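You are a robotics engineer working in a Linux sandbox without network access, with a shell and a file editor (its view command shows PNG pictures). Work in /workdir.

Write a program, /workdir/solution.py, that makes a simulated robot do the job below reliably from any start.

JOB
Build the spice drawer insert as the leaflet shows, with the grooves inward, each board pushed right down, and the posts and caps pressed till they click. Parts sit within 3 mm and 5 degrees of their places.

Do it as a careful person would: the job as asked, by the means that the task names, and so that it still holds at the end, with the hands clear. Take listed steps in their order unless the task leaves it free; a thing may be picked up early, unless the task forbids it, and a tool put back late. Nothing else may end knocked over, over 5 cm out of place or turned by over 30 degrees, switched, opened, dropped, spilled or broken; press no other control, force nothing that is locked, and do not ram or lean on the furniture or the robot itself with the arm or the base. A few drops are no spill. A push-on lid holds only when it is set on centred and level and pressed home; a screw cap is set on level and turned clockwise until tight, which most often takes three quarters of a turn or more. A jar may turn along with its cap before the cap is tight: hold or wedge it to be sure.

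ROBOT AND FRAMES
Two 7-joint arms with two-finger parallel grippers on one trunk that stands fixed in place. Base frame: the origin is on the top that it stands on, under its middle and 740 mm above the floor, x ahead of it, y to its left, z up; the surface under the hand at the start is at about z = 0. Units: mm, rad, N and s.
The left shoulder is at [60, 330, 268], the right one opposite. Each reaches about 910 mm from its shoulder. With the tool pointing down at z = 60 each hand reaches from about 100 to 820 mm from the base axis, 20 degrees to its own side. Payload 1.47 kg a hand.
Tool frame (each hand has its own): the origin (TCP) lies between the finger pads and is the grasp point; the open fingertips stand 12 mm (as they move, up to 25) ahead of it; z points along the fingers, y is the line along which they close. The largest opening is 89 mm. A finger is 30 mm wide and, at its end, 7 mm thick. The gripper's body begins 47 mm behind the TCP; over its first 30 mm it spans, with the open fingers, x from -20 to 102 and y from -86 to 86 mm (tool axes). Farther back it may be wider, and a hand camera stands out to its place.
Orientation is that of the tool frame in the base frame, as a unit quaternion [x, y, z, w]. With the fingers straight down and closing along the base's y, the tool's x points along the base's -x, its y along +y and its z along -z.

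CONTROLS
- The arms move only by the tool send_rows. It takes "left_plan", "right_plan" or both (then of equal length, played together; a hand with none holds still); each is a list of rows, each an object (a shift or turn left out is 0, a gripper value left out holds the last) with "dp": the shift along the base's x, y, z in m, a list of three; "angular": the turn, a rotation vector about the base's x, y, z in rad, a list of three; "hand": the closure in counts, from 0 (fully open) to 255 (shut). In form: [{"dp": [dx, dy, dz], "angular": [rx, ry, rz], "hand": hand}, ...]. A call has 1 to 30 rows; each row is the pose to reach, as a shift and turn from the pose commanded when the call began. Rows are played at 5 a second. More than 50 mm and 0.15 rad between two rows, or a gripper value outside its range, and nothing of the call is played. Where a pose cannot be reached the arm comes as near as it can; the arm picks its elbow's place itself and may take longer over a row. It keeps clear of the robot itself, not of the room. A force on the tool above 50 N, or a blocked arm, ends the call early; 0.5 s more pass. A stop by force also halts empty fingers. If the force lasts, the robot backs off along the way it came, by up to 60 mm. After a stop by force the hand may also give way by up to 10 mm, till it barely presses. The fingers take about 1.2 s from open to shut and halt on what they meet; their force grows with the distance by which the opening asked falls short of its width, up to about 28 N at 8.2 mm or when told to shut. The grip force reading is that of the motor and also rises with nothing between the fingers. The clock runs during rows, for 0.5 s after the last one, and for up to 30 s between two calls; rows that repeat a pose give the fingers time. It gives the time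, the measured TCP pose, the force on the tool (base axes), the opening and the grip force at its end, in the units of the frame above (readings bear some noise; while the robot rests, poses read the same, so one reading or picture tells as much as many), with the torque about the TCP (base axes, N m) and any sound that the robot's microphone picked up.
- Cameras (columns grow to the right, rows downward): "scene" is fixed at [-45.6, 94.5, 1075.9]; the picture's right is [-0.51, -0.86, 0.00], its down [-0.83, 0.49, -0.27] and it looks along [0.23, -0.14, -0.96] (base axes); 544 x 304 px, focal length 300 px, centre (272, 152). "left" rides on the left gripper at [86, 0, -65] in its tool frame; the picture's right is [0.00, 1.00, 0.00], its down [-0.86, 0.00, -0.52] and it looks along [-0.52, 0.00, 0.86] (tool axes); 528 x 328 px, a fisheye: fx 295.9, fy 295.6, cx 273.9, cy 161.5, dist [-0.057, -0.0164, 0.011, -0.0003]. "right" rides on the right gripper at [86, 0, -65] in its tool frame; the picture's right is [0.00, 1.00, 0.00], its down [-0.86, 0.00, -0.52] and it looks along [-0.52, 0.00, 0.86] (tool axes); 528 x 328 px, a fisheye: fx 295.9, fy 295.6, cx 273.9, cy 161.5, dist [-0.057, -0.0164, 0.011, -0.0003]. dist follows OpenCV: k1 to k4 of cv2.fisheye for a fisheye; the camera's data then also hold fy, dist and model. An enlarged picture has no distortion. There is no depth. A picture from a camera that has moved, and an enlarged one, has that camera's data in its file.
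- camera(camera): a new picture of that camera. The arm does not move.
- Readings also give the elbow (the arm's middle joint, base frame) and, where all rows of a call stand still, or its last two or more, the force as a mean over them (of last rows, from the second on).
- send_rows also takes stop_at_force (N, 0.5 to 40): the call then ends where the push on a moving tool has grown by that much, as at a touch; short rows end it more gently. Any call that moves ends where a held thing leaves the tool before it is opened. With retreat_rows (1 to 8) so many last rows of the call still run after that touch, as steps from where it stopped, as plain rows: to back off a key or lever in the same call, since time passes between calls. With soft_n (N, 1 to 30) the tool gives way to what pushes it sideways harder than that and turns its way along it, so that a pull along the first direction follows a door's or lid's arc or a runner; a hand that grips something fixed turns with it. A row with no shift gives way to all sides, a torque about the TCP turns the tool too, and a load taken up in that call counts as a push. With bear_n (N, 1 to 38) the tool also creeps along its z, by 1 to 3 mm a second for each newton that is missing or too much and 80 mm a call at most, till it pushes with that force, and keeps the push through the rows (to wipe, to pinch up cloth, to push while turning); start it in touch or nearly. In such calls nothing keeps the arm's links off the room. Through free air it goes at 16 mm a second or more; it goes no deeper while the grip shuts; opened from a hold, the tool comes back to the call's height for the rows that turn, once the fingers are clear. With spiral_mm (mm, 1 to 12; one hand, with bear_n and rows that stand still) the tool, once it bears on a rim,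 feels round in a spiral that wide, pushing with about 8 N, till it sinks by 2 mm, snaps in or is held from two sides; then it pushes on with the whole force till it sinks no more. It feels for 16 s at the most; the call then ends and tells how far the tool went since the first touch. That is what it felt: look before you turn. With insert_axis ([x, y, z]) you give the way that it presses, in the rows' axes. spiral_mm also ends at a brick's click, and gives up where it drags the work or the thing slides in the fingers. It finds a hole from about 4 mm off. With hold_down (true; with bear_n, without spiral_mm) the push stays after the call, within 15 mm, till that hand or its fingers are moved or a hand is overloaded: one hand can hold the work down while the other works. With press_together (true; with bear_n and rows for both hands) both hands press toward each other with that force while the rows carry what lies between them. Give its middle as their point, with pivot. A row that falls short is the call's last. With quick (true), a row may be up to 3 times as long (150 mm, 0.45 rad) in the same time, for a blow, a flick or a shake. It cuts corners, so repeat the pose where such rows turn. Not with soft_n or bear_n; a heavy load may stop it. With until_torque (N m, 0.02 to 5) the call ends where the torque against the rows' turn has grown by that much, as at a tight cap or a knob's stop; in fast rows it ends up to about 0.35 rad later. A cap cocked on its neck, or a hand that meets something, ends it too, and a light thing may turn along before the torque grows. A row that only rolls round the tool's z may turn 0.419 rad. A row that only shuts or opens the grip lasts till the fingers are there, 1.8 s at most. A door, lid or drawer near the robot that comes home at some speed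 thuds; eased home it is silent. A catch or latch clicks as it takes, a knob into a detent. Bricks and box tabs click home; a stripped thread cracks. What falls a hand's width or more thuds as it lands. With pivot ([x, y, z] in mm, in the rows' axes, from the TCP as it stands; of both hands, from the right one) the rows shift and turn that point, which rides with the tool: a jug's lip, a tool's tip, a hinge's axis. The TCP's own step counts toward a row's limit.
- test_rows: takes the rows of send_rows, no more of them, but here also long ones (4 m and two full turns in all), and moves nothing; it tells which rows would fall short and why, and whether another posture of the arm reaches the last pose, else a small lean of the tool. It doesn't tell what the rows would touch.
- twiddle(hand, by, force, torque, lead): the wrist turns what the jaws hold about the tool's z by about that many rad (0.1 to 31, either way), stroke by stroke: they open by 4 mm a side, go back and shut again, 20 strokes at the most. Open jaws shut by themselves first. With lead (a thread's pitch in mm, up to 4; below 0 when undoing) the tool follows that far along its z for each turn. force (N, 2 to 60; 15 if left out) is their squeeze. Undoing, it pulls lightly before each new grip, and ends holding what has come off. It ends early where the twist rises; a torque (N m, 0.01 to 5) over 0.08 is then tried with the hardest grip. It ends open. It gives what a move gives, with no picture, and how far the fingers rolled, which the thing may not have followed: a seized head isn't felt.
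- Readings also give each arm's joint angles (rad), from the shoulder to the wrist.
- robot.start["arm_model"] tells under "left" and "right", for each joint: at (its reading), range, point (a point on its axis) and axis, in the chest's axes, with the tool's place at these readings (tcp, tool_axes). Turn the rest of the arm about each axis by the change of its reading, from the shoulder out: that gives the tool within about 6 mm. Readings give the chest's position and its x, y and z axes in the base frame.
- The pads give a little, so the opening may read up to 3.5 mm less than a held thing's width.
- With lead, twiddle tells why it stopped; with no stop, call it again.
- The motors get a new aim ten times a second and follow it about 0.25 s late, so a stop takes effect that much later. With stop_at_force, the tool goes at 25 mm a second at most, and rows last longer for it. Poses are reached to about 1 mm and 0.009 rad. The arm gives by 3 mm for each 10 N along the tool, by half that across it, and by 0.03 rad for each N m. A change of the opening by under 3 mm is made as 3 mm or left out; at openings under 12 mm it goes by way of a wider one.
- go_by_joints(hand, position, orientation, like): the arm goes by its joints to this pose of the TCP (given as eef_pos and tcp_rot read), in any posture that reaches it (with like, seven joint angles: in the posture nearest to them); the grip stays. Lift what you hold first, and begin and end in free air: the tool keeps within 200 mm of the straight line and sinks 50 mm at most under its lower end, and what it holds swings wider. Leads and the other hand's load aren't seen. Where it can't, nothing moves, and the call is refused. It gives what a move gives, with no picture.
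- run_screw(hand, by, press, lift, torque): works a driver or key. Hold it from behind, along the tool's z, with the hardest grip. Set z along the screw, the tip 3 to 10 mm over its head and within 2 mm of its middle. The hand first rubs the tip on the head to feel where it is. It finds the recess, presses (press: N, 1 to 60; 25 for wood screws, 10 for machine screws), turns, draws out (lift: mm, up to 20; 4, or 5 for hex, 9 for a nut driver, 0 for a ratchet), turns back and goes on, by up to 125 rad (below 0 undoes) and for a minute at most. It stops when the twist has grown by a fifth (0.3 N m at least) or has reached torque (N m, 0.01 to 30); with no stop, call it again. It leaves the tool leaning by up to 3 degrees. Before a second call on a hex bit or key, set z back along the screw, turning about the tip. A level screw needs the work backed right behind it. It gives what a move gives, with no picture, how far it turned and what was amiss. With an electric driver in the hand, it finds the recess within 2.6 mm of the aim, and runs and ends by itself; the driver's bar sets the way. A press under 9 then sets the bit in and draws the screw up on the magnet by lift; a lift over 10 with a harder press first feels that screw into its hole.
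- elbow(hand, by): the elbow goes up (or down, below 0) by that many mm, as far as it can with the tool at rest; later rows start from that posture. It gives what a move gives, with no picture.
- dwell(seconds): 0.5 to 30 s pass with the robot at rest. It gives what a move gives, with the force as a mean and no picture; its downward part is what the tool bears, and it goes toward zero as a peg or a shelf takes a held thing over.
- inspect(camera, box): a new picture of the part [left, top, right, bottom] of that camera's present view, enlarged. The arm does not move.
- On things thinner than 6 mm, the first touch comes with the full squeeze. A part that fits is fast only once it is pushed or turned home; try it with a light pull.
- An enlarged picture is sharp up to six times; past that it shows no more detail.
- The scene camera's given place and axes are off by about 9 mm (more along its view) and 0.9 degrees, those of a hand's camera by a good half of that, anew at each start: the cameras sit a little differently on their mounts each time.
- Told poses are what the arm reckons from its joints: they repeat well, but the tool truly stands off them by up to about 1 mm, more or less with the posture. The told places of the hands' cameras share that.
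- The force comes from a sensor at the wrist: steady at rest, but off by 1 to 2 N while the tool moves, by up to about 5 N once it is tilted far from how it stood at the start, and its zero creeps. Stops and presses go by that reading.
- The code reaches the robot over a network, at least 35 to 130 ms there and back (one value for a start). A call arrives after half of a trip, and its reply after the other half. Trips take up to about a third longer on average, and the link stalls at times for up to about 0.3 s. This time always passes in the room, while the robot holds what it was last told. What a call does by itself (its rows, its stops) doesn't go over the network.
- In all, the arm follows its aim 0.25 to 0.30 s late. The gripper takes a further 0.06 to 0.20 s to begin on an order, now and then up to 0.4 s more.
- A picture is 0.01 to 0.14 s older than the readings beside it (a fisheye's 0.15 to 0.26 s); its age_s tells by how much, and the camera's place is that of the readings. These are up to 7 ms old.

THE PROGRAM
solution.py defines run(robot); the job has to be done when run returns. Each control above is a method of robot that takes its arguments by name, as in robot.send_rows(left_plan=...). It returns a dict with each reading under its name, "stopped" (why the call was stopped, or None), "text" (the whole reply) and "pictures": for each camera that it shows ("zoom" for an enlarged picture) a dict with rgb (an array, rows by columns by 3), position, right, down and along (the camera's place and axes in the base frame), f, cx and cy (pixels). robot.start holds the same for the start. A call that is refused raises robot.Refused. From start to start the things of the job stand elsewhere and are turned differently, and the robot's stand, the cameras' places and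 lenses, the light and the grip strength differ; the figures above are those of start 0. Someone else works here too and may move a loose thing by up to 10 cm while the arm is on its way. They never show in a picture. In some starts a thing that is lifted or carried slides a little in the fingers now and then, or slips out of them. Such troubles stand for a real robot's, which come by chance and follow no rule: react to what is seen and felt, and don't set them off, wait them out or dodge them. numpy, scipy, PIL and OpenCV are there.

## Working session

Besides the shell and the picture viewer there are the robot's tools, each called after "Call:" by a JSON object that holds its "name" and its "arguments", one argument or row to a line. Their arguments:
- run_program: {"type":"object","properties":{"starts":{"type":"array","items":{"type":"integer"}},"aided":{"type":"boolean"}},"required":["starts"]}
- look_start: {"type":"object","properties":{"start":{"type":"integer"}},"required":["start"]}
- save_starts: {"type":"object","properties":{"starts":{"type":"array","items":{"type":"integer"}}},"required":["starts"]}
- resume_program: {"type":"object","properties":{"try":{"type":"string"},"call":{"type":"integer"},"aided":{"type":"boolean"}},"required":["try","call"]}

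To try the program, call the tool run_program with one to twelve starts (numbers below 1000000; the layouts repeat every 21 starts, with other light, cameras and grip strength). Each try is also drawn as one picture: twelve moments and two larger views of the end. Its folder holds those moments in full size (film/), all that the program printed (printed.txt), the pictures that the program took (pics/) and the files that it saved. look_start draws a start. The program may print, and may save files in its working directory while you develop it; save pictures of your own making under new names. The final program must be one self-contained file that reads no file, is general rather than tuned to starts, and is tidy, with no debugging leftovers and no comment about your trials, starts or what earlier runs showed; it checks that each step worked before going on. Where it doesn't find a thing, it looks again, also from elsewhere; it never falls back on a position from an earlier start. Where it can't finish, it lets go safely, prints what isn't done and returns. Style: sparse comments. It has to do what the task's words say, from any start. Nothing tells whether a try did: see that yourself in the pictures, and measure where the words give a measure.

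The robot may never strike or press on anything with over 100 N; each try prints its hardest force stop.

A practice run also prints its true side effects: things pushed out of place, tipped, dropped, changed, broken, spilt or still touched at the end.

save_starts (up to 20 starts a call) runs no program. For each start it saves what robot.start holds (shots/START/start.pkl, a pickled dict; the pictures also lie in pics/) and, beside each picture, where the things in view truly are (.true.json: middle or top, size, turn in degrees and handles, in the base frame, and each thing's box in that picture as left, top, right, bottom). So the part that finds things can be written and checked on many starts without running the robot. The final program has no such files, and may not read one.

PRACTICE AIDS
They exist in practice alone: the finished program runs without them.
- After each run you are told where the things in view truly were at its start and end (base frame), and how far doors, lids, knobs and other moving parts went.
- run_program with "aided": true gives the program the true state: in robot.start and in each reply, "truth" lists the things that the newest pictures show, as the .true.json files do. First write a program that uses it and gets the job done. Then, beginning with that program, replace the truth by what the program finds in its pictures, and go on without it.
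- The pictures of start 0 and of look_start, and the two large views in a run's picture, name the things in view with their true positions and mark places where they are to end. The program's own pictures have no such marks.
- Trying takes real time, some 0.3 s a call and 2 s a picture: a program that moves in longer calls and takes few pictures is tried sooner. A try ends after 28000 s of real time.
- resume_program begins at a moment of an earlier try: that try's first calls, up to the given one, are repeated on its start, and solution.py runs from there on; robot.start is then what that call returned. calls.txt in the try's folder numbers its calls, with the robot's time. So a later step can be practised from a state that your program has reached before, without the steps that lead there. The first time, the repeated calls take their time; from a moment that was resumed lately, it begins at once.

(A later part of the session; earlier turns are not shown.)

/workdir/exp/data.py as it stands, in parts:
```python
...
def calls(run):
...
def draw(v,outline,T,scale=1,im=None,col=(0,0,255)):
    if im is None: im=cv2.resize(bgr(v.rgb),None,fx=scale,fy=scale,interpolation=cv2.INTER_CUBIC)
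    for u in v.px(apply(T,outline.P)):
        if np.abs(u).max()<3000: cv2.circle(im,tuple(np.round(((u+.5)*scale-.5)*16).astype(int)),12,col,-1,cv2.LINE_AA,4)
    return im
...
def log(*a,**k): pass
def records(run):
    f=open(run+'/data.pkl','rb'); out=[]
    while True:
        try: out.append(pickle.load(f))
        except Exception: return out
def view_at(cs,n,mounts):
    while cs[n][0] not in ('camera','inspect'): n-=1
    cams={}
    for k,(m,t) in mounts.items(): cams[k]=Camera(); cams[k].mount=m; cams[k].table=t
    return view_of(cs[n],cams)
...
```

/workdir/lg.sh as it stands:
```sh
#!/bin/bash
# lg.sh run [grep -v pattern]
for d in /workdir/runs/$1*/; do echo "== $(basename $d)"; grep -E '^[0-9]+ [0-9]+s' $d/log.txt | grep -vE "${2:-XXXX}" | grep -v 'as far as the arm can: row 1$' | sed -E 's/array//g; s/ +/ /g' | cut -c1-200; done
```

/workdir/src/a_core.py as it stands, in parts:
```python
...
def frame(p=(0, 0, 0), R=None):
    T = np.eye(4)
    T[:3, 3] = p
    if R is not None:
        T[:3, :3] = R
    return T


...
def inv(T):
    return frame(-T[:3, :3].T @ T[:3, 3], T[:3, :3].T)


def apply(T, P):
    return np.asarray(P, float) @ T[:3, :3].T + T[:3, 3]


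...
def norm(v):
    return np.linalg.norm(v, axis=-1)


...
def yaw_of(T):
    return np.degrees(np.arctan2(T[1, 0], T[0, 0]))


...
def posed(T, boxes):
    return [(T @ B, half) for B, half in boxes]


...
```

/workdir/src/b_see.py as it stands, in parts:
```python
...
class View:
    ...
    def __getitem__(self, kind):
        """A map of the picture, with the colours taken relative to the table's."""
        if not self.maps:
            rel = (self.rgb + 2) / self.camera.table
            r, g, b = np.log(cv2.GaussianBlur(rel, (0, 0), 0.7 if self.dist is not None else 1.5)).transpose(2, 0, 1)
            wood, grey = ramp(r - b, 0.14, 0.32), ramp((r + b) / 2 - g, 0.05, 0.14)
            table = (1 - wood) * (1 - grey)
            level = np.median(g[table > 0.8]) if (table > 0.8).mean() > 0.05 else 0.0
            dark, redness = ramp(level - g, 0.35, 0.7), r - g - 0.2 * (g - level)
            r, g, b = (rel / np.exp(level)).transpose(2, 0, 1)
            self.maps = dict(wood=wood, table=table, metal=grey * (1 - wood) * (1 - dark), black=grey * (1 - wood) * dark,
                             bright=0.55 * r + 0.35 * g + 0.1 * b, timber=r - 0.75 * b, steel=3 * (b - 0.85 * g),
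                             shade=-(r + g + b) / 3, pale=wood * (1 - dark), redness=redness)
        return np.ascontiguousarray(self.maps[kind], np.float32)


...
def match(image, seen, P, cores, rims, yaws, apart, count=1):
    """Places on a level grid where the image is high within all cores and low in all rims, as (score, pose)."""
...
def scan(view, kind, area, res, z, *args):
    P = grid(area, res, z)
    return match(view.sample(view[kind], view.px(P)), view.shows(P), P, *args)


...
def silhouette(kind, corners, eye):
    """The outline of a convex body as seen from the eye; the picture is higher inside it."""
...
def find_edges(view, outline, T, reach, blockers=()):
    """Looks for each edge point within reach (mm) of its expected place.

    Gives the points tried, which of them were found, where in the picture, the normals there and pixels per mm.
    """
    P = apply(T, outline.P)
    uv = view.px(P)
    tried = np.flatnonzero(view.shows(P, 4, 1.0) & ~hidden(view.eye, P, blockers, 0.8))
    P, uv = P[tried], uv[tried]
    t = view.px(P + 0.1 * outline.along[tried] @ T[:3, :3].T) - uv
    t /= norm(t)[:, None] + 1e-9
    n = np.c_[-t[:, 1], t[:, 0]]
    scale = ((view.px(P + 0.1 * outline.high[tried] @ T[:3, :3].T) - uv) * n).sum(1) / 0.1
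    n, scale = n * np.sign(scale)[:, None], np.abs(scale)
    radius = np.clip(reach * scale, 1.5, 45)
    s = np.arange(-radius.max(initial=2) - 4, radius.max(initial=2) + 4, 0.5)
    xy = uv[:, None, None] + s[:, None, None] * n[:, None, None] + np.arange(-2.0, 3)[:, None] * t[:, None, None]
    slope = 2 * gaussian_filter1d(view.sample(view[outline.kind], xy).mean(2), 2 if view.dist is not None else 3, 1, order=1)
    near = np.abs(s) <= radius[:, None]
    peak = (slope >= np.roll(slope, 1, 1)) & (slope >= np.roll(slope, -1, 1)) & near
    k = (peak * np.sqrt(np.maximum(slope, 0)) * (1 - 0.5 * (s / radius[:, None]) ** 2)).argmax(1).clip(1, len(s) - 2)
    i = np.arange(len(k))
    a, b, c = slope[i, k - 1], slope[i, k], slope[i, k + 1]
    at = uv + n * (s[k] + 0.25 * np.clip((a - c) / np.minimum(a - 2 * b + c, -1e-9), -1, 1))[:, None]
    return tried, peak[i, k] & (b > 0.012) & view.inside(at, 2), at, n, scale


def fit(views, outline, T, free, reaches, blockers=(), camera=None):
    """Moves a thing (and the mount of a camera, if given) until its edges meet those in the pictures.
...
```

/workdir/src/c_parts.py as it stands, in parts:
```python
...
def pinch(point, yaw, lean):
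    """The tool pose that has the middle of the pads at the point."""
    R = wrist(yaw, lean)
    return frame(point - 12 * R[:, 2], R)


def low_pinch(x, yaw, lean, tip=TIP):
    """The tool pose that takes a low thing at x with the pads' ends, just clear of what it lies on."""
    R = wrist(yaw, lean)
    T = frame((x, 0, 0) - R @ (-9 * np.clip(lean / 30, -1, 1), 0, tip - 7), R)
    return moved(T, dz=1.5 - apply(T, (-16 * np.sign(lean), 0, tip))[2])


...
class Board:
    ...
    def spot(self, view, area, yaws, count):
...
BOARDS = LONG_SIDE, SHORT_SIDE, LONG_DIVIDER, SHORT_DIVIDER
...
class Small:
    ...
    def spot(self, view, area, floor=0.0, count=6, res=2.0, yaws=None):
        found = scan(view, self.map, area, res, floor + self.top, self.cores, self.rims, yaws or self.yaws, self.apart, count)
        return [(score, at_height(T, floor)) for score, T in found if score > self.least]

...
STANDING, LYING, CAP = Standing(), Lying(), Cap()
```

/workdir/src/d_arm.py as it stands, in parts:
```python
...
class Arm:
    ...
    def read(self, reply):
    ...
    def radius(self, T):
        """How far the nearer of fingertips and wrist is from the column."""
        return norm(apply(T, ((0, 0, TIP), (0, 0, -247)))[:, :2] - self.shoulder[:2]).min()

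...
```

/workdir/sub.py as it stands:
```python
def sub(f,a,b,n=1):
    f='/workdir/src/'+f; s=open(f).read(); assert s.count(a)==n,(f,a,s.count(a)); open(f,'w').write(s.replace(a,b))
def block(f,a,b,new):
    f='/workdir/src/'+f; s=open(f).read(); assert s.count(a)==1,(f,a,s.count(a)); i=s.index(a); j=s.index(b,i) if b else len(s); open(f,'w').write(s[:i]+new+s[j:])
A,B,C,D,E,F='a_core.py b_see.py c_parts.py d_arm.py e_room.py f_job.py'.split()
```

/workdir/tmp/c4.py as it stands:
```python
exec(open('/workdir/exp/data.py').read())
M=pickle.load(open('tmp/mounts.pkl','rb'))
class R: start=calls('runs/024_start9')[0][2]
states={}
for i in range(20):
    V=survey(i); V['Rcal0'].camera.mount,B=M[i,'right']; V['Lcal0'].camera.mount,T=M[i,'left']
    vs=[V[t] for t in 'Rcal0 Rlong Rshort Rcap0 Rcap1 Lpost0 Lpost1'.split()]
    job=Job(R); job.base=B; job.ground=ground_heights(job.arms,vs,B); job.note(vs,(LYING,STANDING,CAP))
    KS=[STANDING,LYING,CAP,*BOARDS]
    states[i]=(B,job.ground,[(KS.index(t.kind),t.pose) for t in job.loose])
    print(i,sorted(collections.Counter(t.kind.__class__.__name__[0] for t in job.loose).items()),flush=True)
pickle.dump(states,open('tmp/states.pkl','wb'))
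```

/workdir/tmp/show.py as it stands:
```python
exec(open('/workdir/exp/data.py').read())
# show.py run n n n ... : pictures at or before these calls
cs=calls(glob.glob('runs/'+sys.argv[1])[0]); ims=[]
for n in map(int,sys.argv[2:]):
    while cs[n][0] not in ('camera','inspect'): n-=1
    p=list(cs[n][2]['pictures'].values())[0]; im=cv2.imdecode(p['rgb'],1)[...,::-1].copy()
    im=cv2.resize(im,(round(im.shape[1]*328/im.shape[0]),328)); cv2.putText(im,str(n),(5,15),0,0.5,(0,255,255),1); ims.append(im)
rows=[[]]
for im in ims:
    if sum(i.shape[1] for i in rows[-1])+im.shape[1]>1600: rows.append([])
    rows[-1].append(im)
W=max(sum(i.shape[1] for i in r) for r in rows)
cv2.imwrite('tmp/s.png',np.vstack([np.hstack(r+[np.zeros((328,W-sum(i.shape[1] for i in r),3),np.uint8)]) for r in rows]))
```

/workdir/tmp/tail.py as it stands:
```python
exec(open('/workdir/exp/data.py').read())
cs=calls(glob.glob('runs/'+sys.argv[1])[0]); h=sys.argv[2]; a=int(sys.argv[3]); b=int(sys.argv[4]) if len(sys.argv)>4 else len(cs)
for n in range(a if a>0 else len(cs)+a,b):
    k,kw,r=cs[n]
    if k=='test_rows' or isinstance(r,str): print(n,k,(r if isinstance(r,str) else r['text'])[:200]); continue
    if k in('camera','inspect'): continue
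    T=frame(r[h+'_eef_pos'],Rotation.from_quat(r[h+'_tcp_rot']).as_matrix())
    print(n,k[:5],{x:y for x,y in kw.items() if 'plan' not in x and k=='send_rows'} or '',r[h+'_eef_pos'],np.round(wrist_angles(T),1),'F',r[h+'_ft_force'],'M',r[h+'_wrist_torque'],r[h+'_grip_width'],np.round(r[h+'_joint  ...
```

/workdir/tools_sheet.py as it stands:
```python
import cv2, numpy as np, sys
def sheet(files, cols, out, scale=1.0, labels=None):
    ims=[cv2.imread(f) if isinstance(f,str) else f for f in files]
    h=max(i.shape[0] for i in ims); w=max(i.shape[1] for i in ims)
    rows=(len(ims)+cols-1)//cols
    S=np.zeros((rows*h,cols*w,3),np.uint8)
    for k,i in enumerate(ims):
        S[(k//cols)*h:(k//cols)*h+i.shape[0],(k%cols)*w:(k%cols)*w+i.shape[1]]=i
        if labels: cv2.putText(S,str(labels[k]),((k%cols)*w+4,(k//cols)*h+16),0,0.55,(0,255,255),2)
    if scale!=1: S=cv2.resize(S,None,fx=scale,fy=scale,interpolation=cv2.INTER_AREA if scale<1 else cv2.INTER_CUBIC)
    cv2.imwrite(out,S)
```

```bash
cd /workdir && (python tmp/c4.py > tmp/c4.out 2>&1 &) ; ./lg.sh 028_start1 'track|align|press|held|rub' | sed -n '14,48p'; python - <<'EOF'
exec(open('/workdir/exp/data.py').read())
cs=calls('runs/028_start1')
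print([(n,c[1]['camera']) for n,c in enumerate(cs) if c[0]=='camera' and 185<n<260])
EOF
python tmp/tail.py 028_start1 right 183 192
```

```text
141 205s heard: snap
148 212s examine post 1 (([1.03, 0.48, 1.47]), -0.2)
148 212s post True True
148 212s STEP 1 post
150 212s plan right post 0 [1. 0.5 0. ] [308. 289.] [-80. 52.] [-141. -38.]
156 223s examine post 1 (([-1.74, 1.45, 0. ]), -5.1)
161 230s grip post 21.9 [ 0.61 1.16 -0.43] [ 0. -0.6 0.6]
167 238s lower 6.0 [-0.2 0.5 0.5] [-0.03 0.01 0. ] False
174 246s plan right post 0 [0. 0.5 0.5] [ 365. -130.] [-141. -0.] [-171. -0.]
179 252s examine post 1 (([0.08, 0.19, 1.57]), -0.2)
184 259s grip post 21.9 [-0.13 0.25 -0.4 ] [ 0.1 -0.3 0.2]
188 262s SETBACK the part slipped out of the fingers
222 304s base [-0. 0.83 0. ] 0.1 [1.0]
222 304s loose [('capC', 4), ('long dividerB', 2), ('long sideB', 2), ('postL', 3), ('short dividerB', 3), ('short sideB', 2)]
222 304s STEP 1 post
226 325s plan left post 0 [0.5 0.5 0. ] [213. 240.] [-170. -30.] [129. 60.]
231 330s examine post 1 (([-2.14, 1.36, 0. ]), -2.5)
236 337s grip post 21.9 [-0.28 -0.18 0.33] [-0.2 0.4 0.1]
242 345s lower 26.6 [ 0.1 -0.3 -0.4] [-0.05 -0.03 0.02] False
247 354s left hand out of reach, approached as far as the arm can: row 8 (row 8: joint 6, 7 at its end (1 is at the shoulder); short by 12.0 mm and 0.017 rad)
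247 354s SETBACK the left arm fell short
249 356s STEP 1 post
258 358s left hand out of reach, approached as far as the arm can: row 1 (row 1: joint 6, 7 at its end (1 is at the shoulder); short by 29.0 mm and 0.0 rad)
263 366s plan right post 0 [0. 0.5 0.5] [ 381. -228.] [-141. -0.] [-171. -0.]
268 371s examine post 0 None
268 371s SETBACK a post is not where it was
302 412s base [ 0.33 -0.06 0. ] -0.0 [1.0]
302 412s loose [('capC', 4), ('long dividerB', 2), ('long sideB', 2), ('postL', 2), ('short dividerB', 3), ('short sideB', 2)]
302 412s STEP 1 post
304 412s plan right post 0 [0. 0.8 0.1] [ 385. -239.] [120. -30.] [-111. 60.]
310 441s examine post 0 None
310 441s SETBACK a post is not where it was
314 448s skipped view [159.11 211.68 325.92] 0
340 478s base [-0.22 -0.01 0. ] 0.0 [1.0]
340 478s loose [('capC', 4), ('long dividerB', 2), ('long sideB', 2), ('postL', 2), ('short dividerB', 3), ('short sideB', 2)]
[(196, 'left'), (200, 'left'), (206, 'right'), (210, 'right'), (214, 'right'), (218, 'right'), (222, 'right'), (230, 'left')]
183 send_ {'stop_at_force': 6} [366.2, -129.5, 74.3] [-141.1   -0. ] F [0.2, -0.1, 0.2] M [0.01, 0.03, 0.0] 38.4  
184 send_  [367.0, -130.6, 74.4] [-141.1   -0. ] F [0.1, -0.3, 0.2] M [0.01, 0.02, 0.0] 21.9  
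185 send_  [366.1, -130.0, 104.8] [-141.1   -0. ] F [0.0, 0.0, -0.5] M [-0.01, 0.01, 0.0] 21.9  
186 test_rows every row is in reach
187 test_rows every row is in reach
188 send_  [322.9, -264.8, 122.7] [-161.1   -0.1] F [0.3, 0.0, 0.0] M [0.0, 0.05, 0.0] 0.0  ['stopped in row 5 (right hand): the held thing left the tool; the commanded pose is now the measured one']
189 send_  [322.8, -264.7, 122.6] [-161.1   -0.1] F [0.0, -0.1, 0.2] M [0.01, 0.0, 0.0] 10.9  
190 send_  [322.5, -265.2, 170.6] [-161.1   -0.1] F [0.1, 0.0, 0.1] M [-0.01, 0.01, 0.0] 10.9  
191 test_rows every row is in reach
```

```bash
cd /workdir && python tmp/show.py 028_start1 206 210 214 218 200 268; python - <<'EOF'
exec(open('/workdir/exp/data.py').read())
cs=calls('runs/028_start1'); rec=records('runs/028_start1'); M=rec[3][3]
for n in (200,206,210,214,218):
    v=view_at(cs,n,M)
    print(n,[(round(s,2),T[:2,3].round(),round(yaw_of(T))) for s,T in LYING.spot(v,(200,500,-350,-50),0.0)],[(round(s,2),T[:2,3].round()) for s,T in scan(v,'metal',(200,500,-350,-50),2.0,32,LYING.cores,LYING.rims,LYING.yaws,30,2)],[t['centre'] for t in v.truth if 'corner' in t['name']])
v=view_at(cs,206,M); ims=[np.clip(v[k]*255,0,255) for k in ('metal','wood','steel')]
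im=cv2.imread('tmp/s.png'); cv2.imwrite('tmp/s.png',np.vstack([im,cv2.cvtColor(np.hstack(ims).astype(np.uint8),cv2.COLOR_GRAY2BGR)]))
EOF
```

```text
200 [] [] [[200.0, 238.0, 11.0], [373.0, -228.0, 23.0], [260.0, -61.0, 39.0]]
206 [(0.96, array([ 374., -230.]), -70)] [(0.95, array([ 372., -228.])), (0.02, array([ 476., -178.]))] [[200.0, 238.0, 11.0], [373.0, -228.0, 23.0], [260.0, -61.0, 39.0]]
210 [] [(0.33, array([250., -76.])), (0.01, array([ 250., -106.]))] [[200.0, 238.0, 11.0], [373.0, -228.0, 23.0], [260.0, -61.0, 39.0]]
214 [] [(0.0, array([ 290., -330.])), (0.0, array([ 452., -326.]))] [[200.0, 238.0, 11.0], [373.0, -228.0, 23.0], [260.0, -61.0, 39.0]]
218 [] [] [[200.0, 238.0, 11.0], [373.0, -228.0, 23.0], [260.0, -61.0, 39.0]]
```

View /workdir/tmp/s.png

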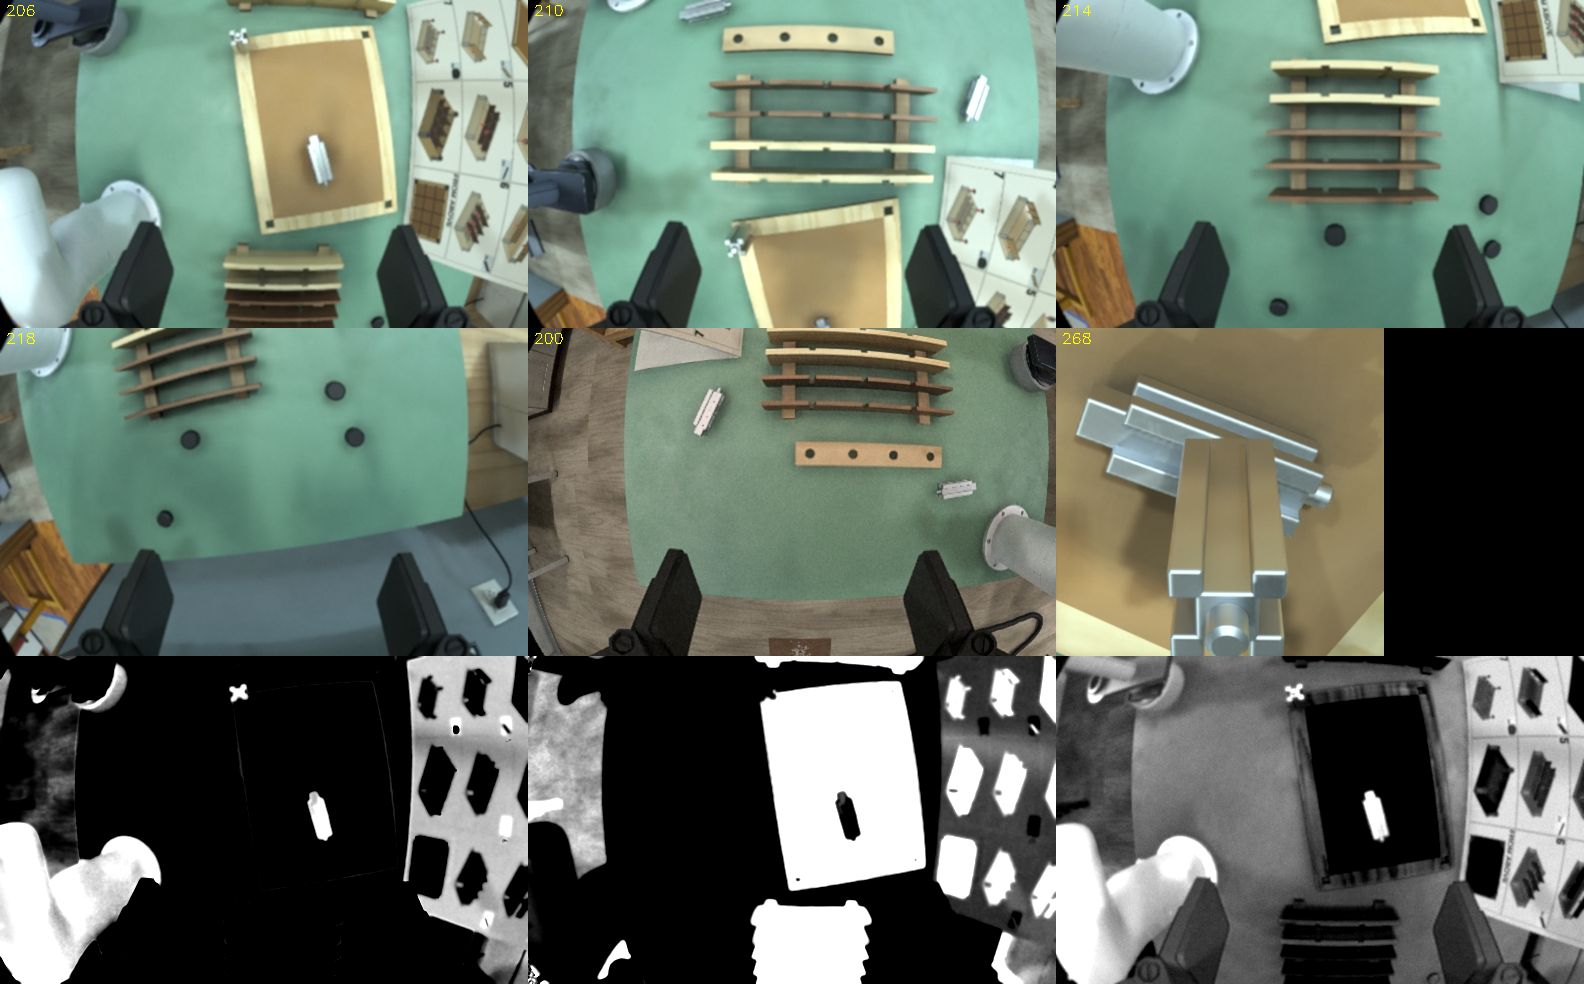

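```bash
cd /workdir && cat tmp/c4.out | tr '\n' ' ' | cut -c1-300; python - <<'EOF'
from sub import *
sub(B,"shade=-(r + g + b) / 3, pale=wood * (1 - dark), redness=redness)","shade=-(r + g + b) / 3, pale=wood * (1 - dark), redness=redness, colour=np.dstack([r, g, b]))")
sub(B,"""    near = np.abs(s) <= radius[:, None]
    peak = (slope >= np.roll(slope, 1, 1)) & (slope >= np.roll(slope, -1, 1)) & near
""","""    slope = norm(slope) if outline.kind == 'colour' else slope
    peak = (slope >= np.roll(slope, 1, 1)) & (slope >= np.roll(slope, -1, 1)) & (np.abs(s) <= radius[:, None])
""")
EOF
cat > tmp/d1.py <<'EOF'
exec(open('/workdir/exp/data.py').read())
import copy
ims=[]
for run in sys.argv[1:]:
    cs=calls('runs/'+run); prev=-9
    for n,tag,d,M in records('runs/'+run):
        if tag!='in hand': continue
        first=n-prev>6; prev=n
        if not first: continue
        kind=[b for b in BOARDS if b.name==d[0]][0]; v=view_at(cs,n,M); T0=v.tool@d[1]
        e=copy.copy(kind.edges); e.kind='colour'
        T,share=fit([v],e,T0,(0,1,2,4,5),(2,1.2,0.8,0.5))
        D=inv(T0)@T; w=np.degrees(Rotation.from_matrix(D[:3,:3]).as_rotvec())
        c=apply(T0,(0,0,-kind.height/2)); t=min(v.truth,key=lambda t:norm(np.array(t['centre'])-c))
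        print(run,n,kind.name,D[:3,3],w[1:],round(share,2),'truth',np.round((np.array(t['centre'])-c)@T0[:3,:3],1),t['tilt'],v.camera.mount[:3])
        im=draw(v,e,T,2); ims.append(im[:,400:700])
sheet(ims[:20],10,'tmp/s.png',0.6)
EOF
python tmp/d1.py 027_start0 028_start2
```

```text
0 [('B', 9), ('C', 4), ('L', 3), ('S', 1)] 1 [('B', 9), ('C', 4), ('L', 4)] 
027_start0 444 long side [-0.49  0.99  2.58] [-0.86  0.01] 0.84 truth [-0.6  0.2 -0.2] 0 [ 9.06 -2.35 -0.47]
027_start0 488 long side [ 0.67 -0.58  0.44] [-0.15 -0.28] 0.93 truth [0.8 0.4 0.2] 0 [ 9.06 -2.35 -0.47]
027_start0 519 short side [ 1.04  0.35 -1.55] [ 2.23 -0.46] 0.92 truth [ 1.2 -1.5 -0.1] 1 [ 9.06 -2.35 -0.47]
027_start0 555 short side [ 0.11 -0.51 -0.03] [-1.08 -0.36] 0.85 truth [ 0.2  1.4 -0.1] 0 [ 9.06 -2.35 -0.47]
027_start0 588 long divider [-0.88  1.2   5.31] [-3.54  0.21] 0.82 truth [-1.5  0.2  0.3] 0 [ 9.06 -2.35 -0.47]
027_start0 617 long divider [-0.57  0.34 -0.25] [ 2.51 -0.62] 0.9 truth [-1.6 -0.3  0.1] 0 [ 9.06 -2.35 -0.47]
027_start0 687 short divider [-0.02  0.93  3.08] [-1.96  0.02] 0.93 truth [-0.5 -0.8 -0.3] 0 [ 9.06 -2.35 -0.47]
027_start0 719 short divider [0.01 0.93 2.64] [-0.86 -0.06] 0.96 truth [-0.1 -1.6 -0.5] 0 [ 9.06 -2.35 -0.47]
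027_start0 751 short divider [-0.02  0.99  3.72] [-2.1   0.03] 0.9 truth [-0.8 -1.2 -0.2] 0 [ 9.06 -2.35 -0.47]
028_start2 377 long side [-0.54  0.07  0.86] [-2.42 -0.09] 0.89 truth [-0.9 -1.2 -2.4] 0 [ 1.19  3.34 -2.03]
028_start2 388 long side [-1.28 -0.07 -2.31] [-1.36 -0.02] 0.92 truth [ 1.5 -0.9 -2.7] 5 [ 1.19  3.34 -2.03]
028_start2 421 long side [ 2.85 -0.23  3.07] [-5.63 -0.47] 0.69 truth [0.5 0.1 0.4] 0 [ 1.19  3.34 -2.03]
028_start2 449 short side [ 0.86  0.24 -0.5 ] [-0.93 -0.07] 0.91 truth [ 1.  -1.3  0.6] 0 [ 1.19  3.34 -2.03]
028_start2 478 short side [ 0.64 -0.26  0.78] [0.09 0.04] 0.91 truth [-1.6  0.4  0.6] 1 [ 1.19  3.34 -2.03]
028_start2 506 long divider [-0.88  0.17  1.14] [ 1.19 -0.02] 0.9 truth [-1.4 -0.9  0.8] 0 [ 1.19  3.34 -2.03]
028_start2 536 long divider [-0.92  0.14 -0.18] [ 1.45 -0.08] 0.88 truth [-0.6 -0.4 -0.4] 0 [ 1.19  3.34 -2.03]
028_start2 564 short divider [-0.    0.21  1.75] [-0.73 -0.01] 0.94 truth [ 0.8 -0.8 -0.2] 0 [ 1.19  3.34 -2.03]
028_start2 581 short divider [-0.04  0.01  2.1 ] [-2.96  0.03] 0.91 truth [ 1.8 -0.9  0.6] 2 [ 1.19  3.34 -2.03]
028_start2 598 short divider [-0.04  0.03  2.08] [-3.31  0.08] 0.93 truth [ 1.8 -1.8  1. ] 2 [ 1.19  3.34 -2.03]
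028_start2 612 short divider [-0.05  0.01  2.05] [-3.33  0.08] 0.94 truth [ 1.4 -1.6  0.7] 3 [ 1.19  3.34 -2.03]
028_start2 623 short divider [-0.43  0.05  2.77] [-12.72  -0.04] 0.96 truth [ 2.6 -1.2  1.8] 12 [ 1.19  3.34 -2.03]
```

View /workdir/tmp/s.png

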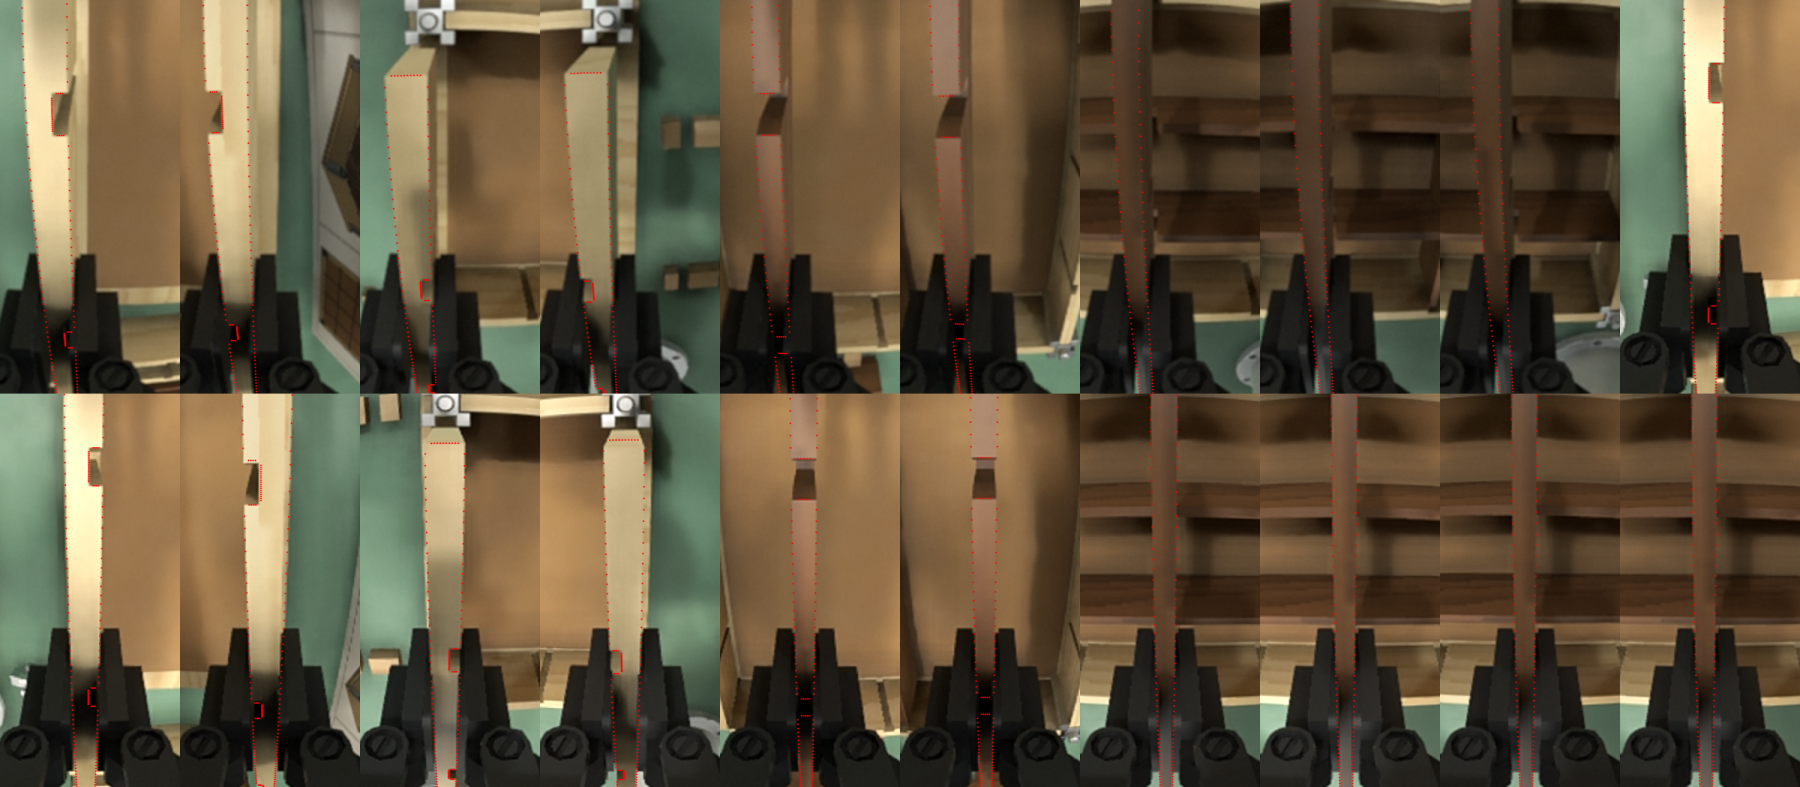

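```bash
cd /workdir && cat > tmp/d2.py <<'EOF'
exec(open('/workdir/exp/data.py').read())
import re
ims=[]
for run in sys.argv[1:]:
    cs=calls('runs/'+run); prev=-9; M=records('runs/'+run)[-1][3]; lean=0
    for line in open('runs/'+run+'/log.txt'):
        m=re.match(r'(\d+) \d+s plan \w+ (post|cap) .*\[ *(-?[\d.]+) +(-?[\d.]+) *\]$',line)
        if m: lean=float(m[4])
        m=re.match(r'(\d+) \d+s held (post|cap) (.*)',line)
        if not m: continue
        n=int(m[1]); first=n-prev>6; prev=n
        if not first: continue
        v=view_at(cs,n,M)
        if m[2]=='post':
            T0=v.tool@inv(pinch((0,0,50),0,lean)); best=None
            for dz in (0,-6,-12,-18,-24,-30,-36):
                Q=T0@frame((0,0,dz)); 
                Q,share=fit([v],STANDING.edges,Q,(0,1,2),(3,2,1.2,0.8),posed(Q,STANDING.body[2:]))
                if best is None or share>best[1]+.05: best=Q,share
            T,share=best; e=STANDING.edges
            T2,s2=fit([v],e,T,(0,1,2,4),(1,0.8),posed(T,STANDING.body[2:]))
        else:
            T0=v.tool@inv(low_pinch(0,0,lean)); e=silhouette('shade',CAP.shape,apply(inv(T0),v.eye))
            T,share=fit([v],e,T0,(0,1,2),(4,2.5,1.5,.8)); T2,s2=T,share
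        D=inv(T0)@T; D2=inv(T0)@T2
        print(run,n,m[2],lean,D[:3,3],round(share,2),'|',D2[:3,3],np.degrees(Rotation.from_matrix(D2[:3,:3]).as_rotvec())[1].round(1),round(s2,2),'truth',m[3])
        im=draw(v,e,T,3); ims.append(im[430:950,620:1000])
sheet(ims[:21],7,'tmp/s.png',0.6)
EOF
python tmp/d2.py 027_start0 028_start2 028_start4 028_start1
```

```text
028_start2 110 post -0.0 [ 0.63  0.2  -1.01] 0.7 | [ 2.58  0.18 -1.79] -0.8 0.69 truth [ 3 -1 -1] yaw 0 tilt 0
028_start2 170 post -15.0 [ 14.19  -0.62 -26.97] 0.49 | [ 20.73  -0.63 -28.11] -3.2 0.56 truth [ 6  0 30] yaw -2 tilt 2
028_start2 199 post -15.0 [  7.98  -0.02 -23.28] 0.39 | [  8.23  -0.03 -23.35] -0.2 0.4 truth [-1  0  8] yaw 0 tilt 16
028_start2 282 post -0.0 [-1.22  0.1   1.11] 0.75 | [1.57 0.04 0.03] -1.1 0.75 truth [-1 -1  1] yaw 0 tilt 1
028_start2 341 post -0.0 [ 1.76  0.08 -1.86] 0.7 | [-0.78  0.08 -0.73] 0.9 0.7 truth [2 0 0] yaw 0 tilt 0
028_start4 140 post -0.0 [ 2.41  0.53 -1.41] 0.7 | [-0.21  0.06 -0.13] 0.7 0.66 truth [ 0 -1  0] yaw 0 tilt 1
028_start4 284 post -0.0 [ 4.3   0.54 -2.69] 0.58 | [ 4.43  0.26 -3.2 ] 0.5 0.59 truth [-1  0  1] yaw 0 tilt 0
028_start1 133 post -0.0 [ 3.19  0.12 -3.43] 0.57 | [ 3.01  0.12 -3.36] 0.1 0.57 truth [ 1 -1  2] yaw 1 tilt 1
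```

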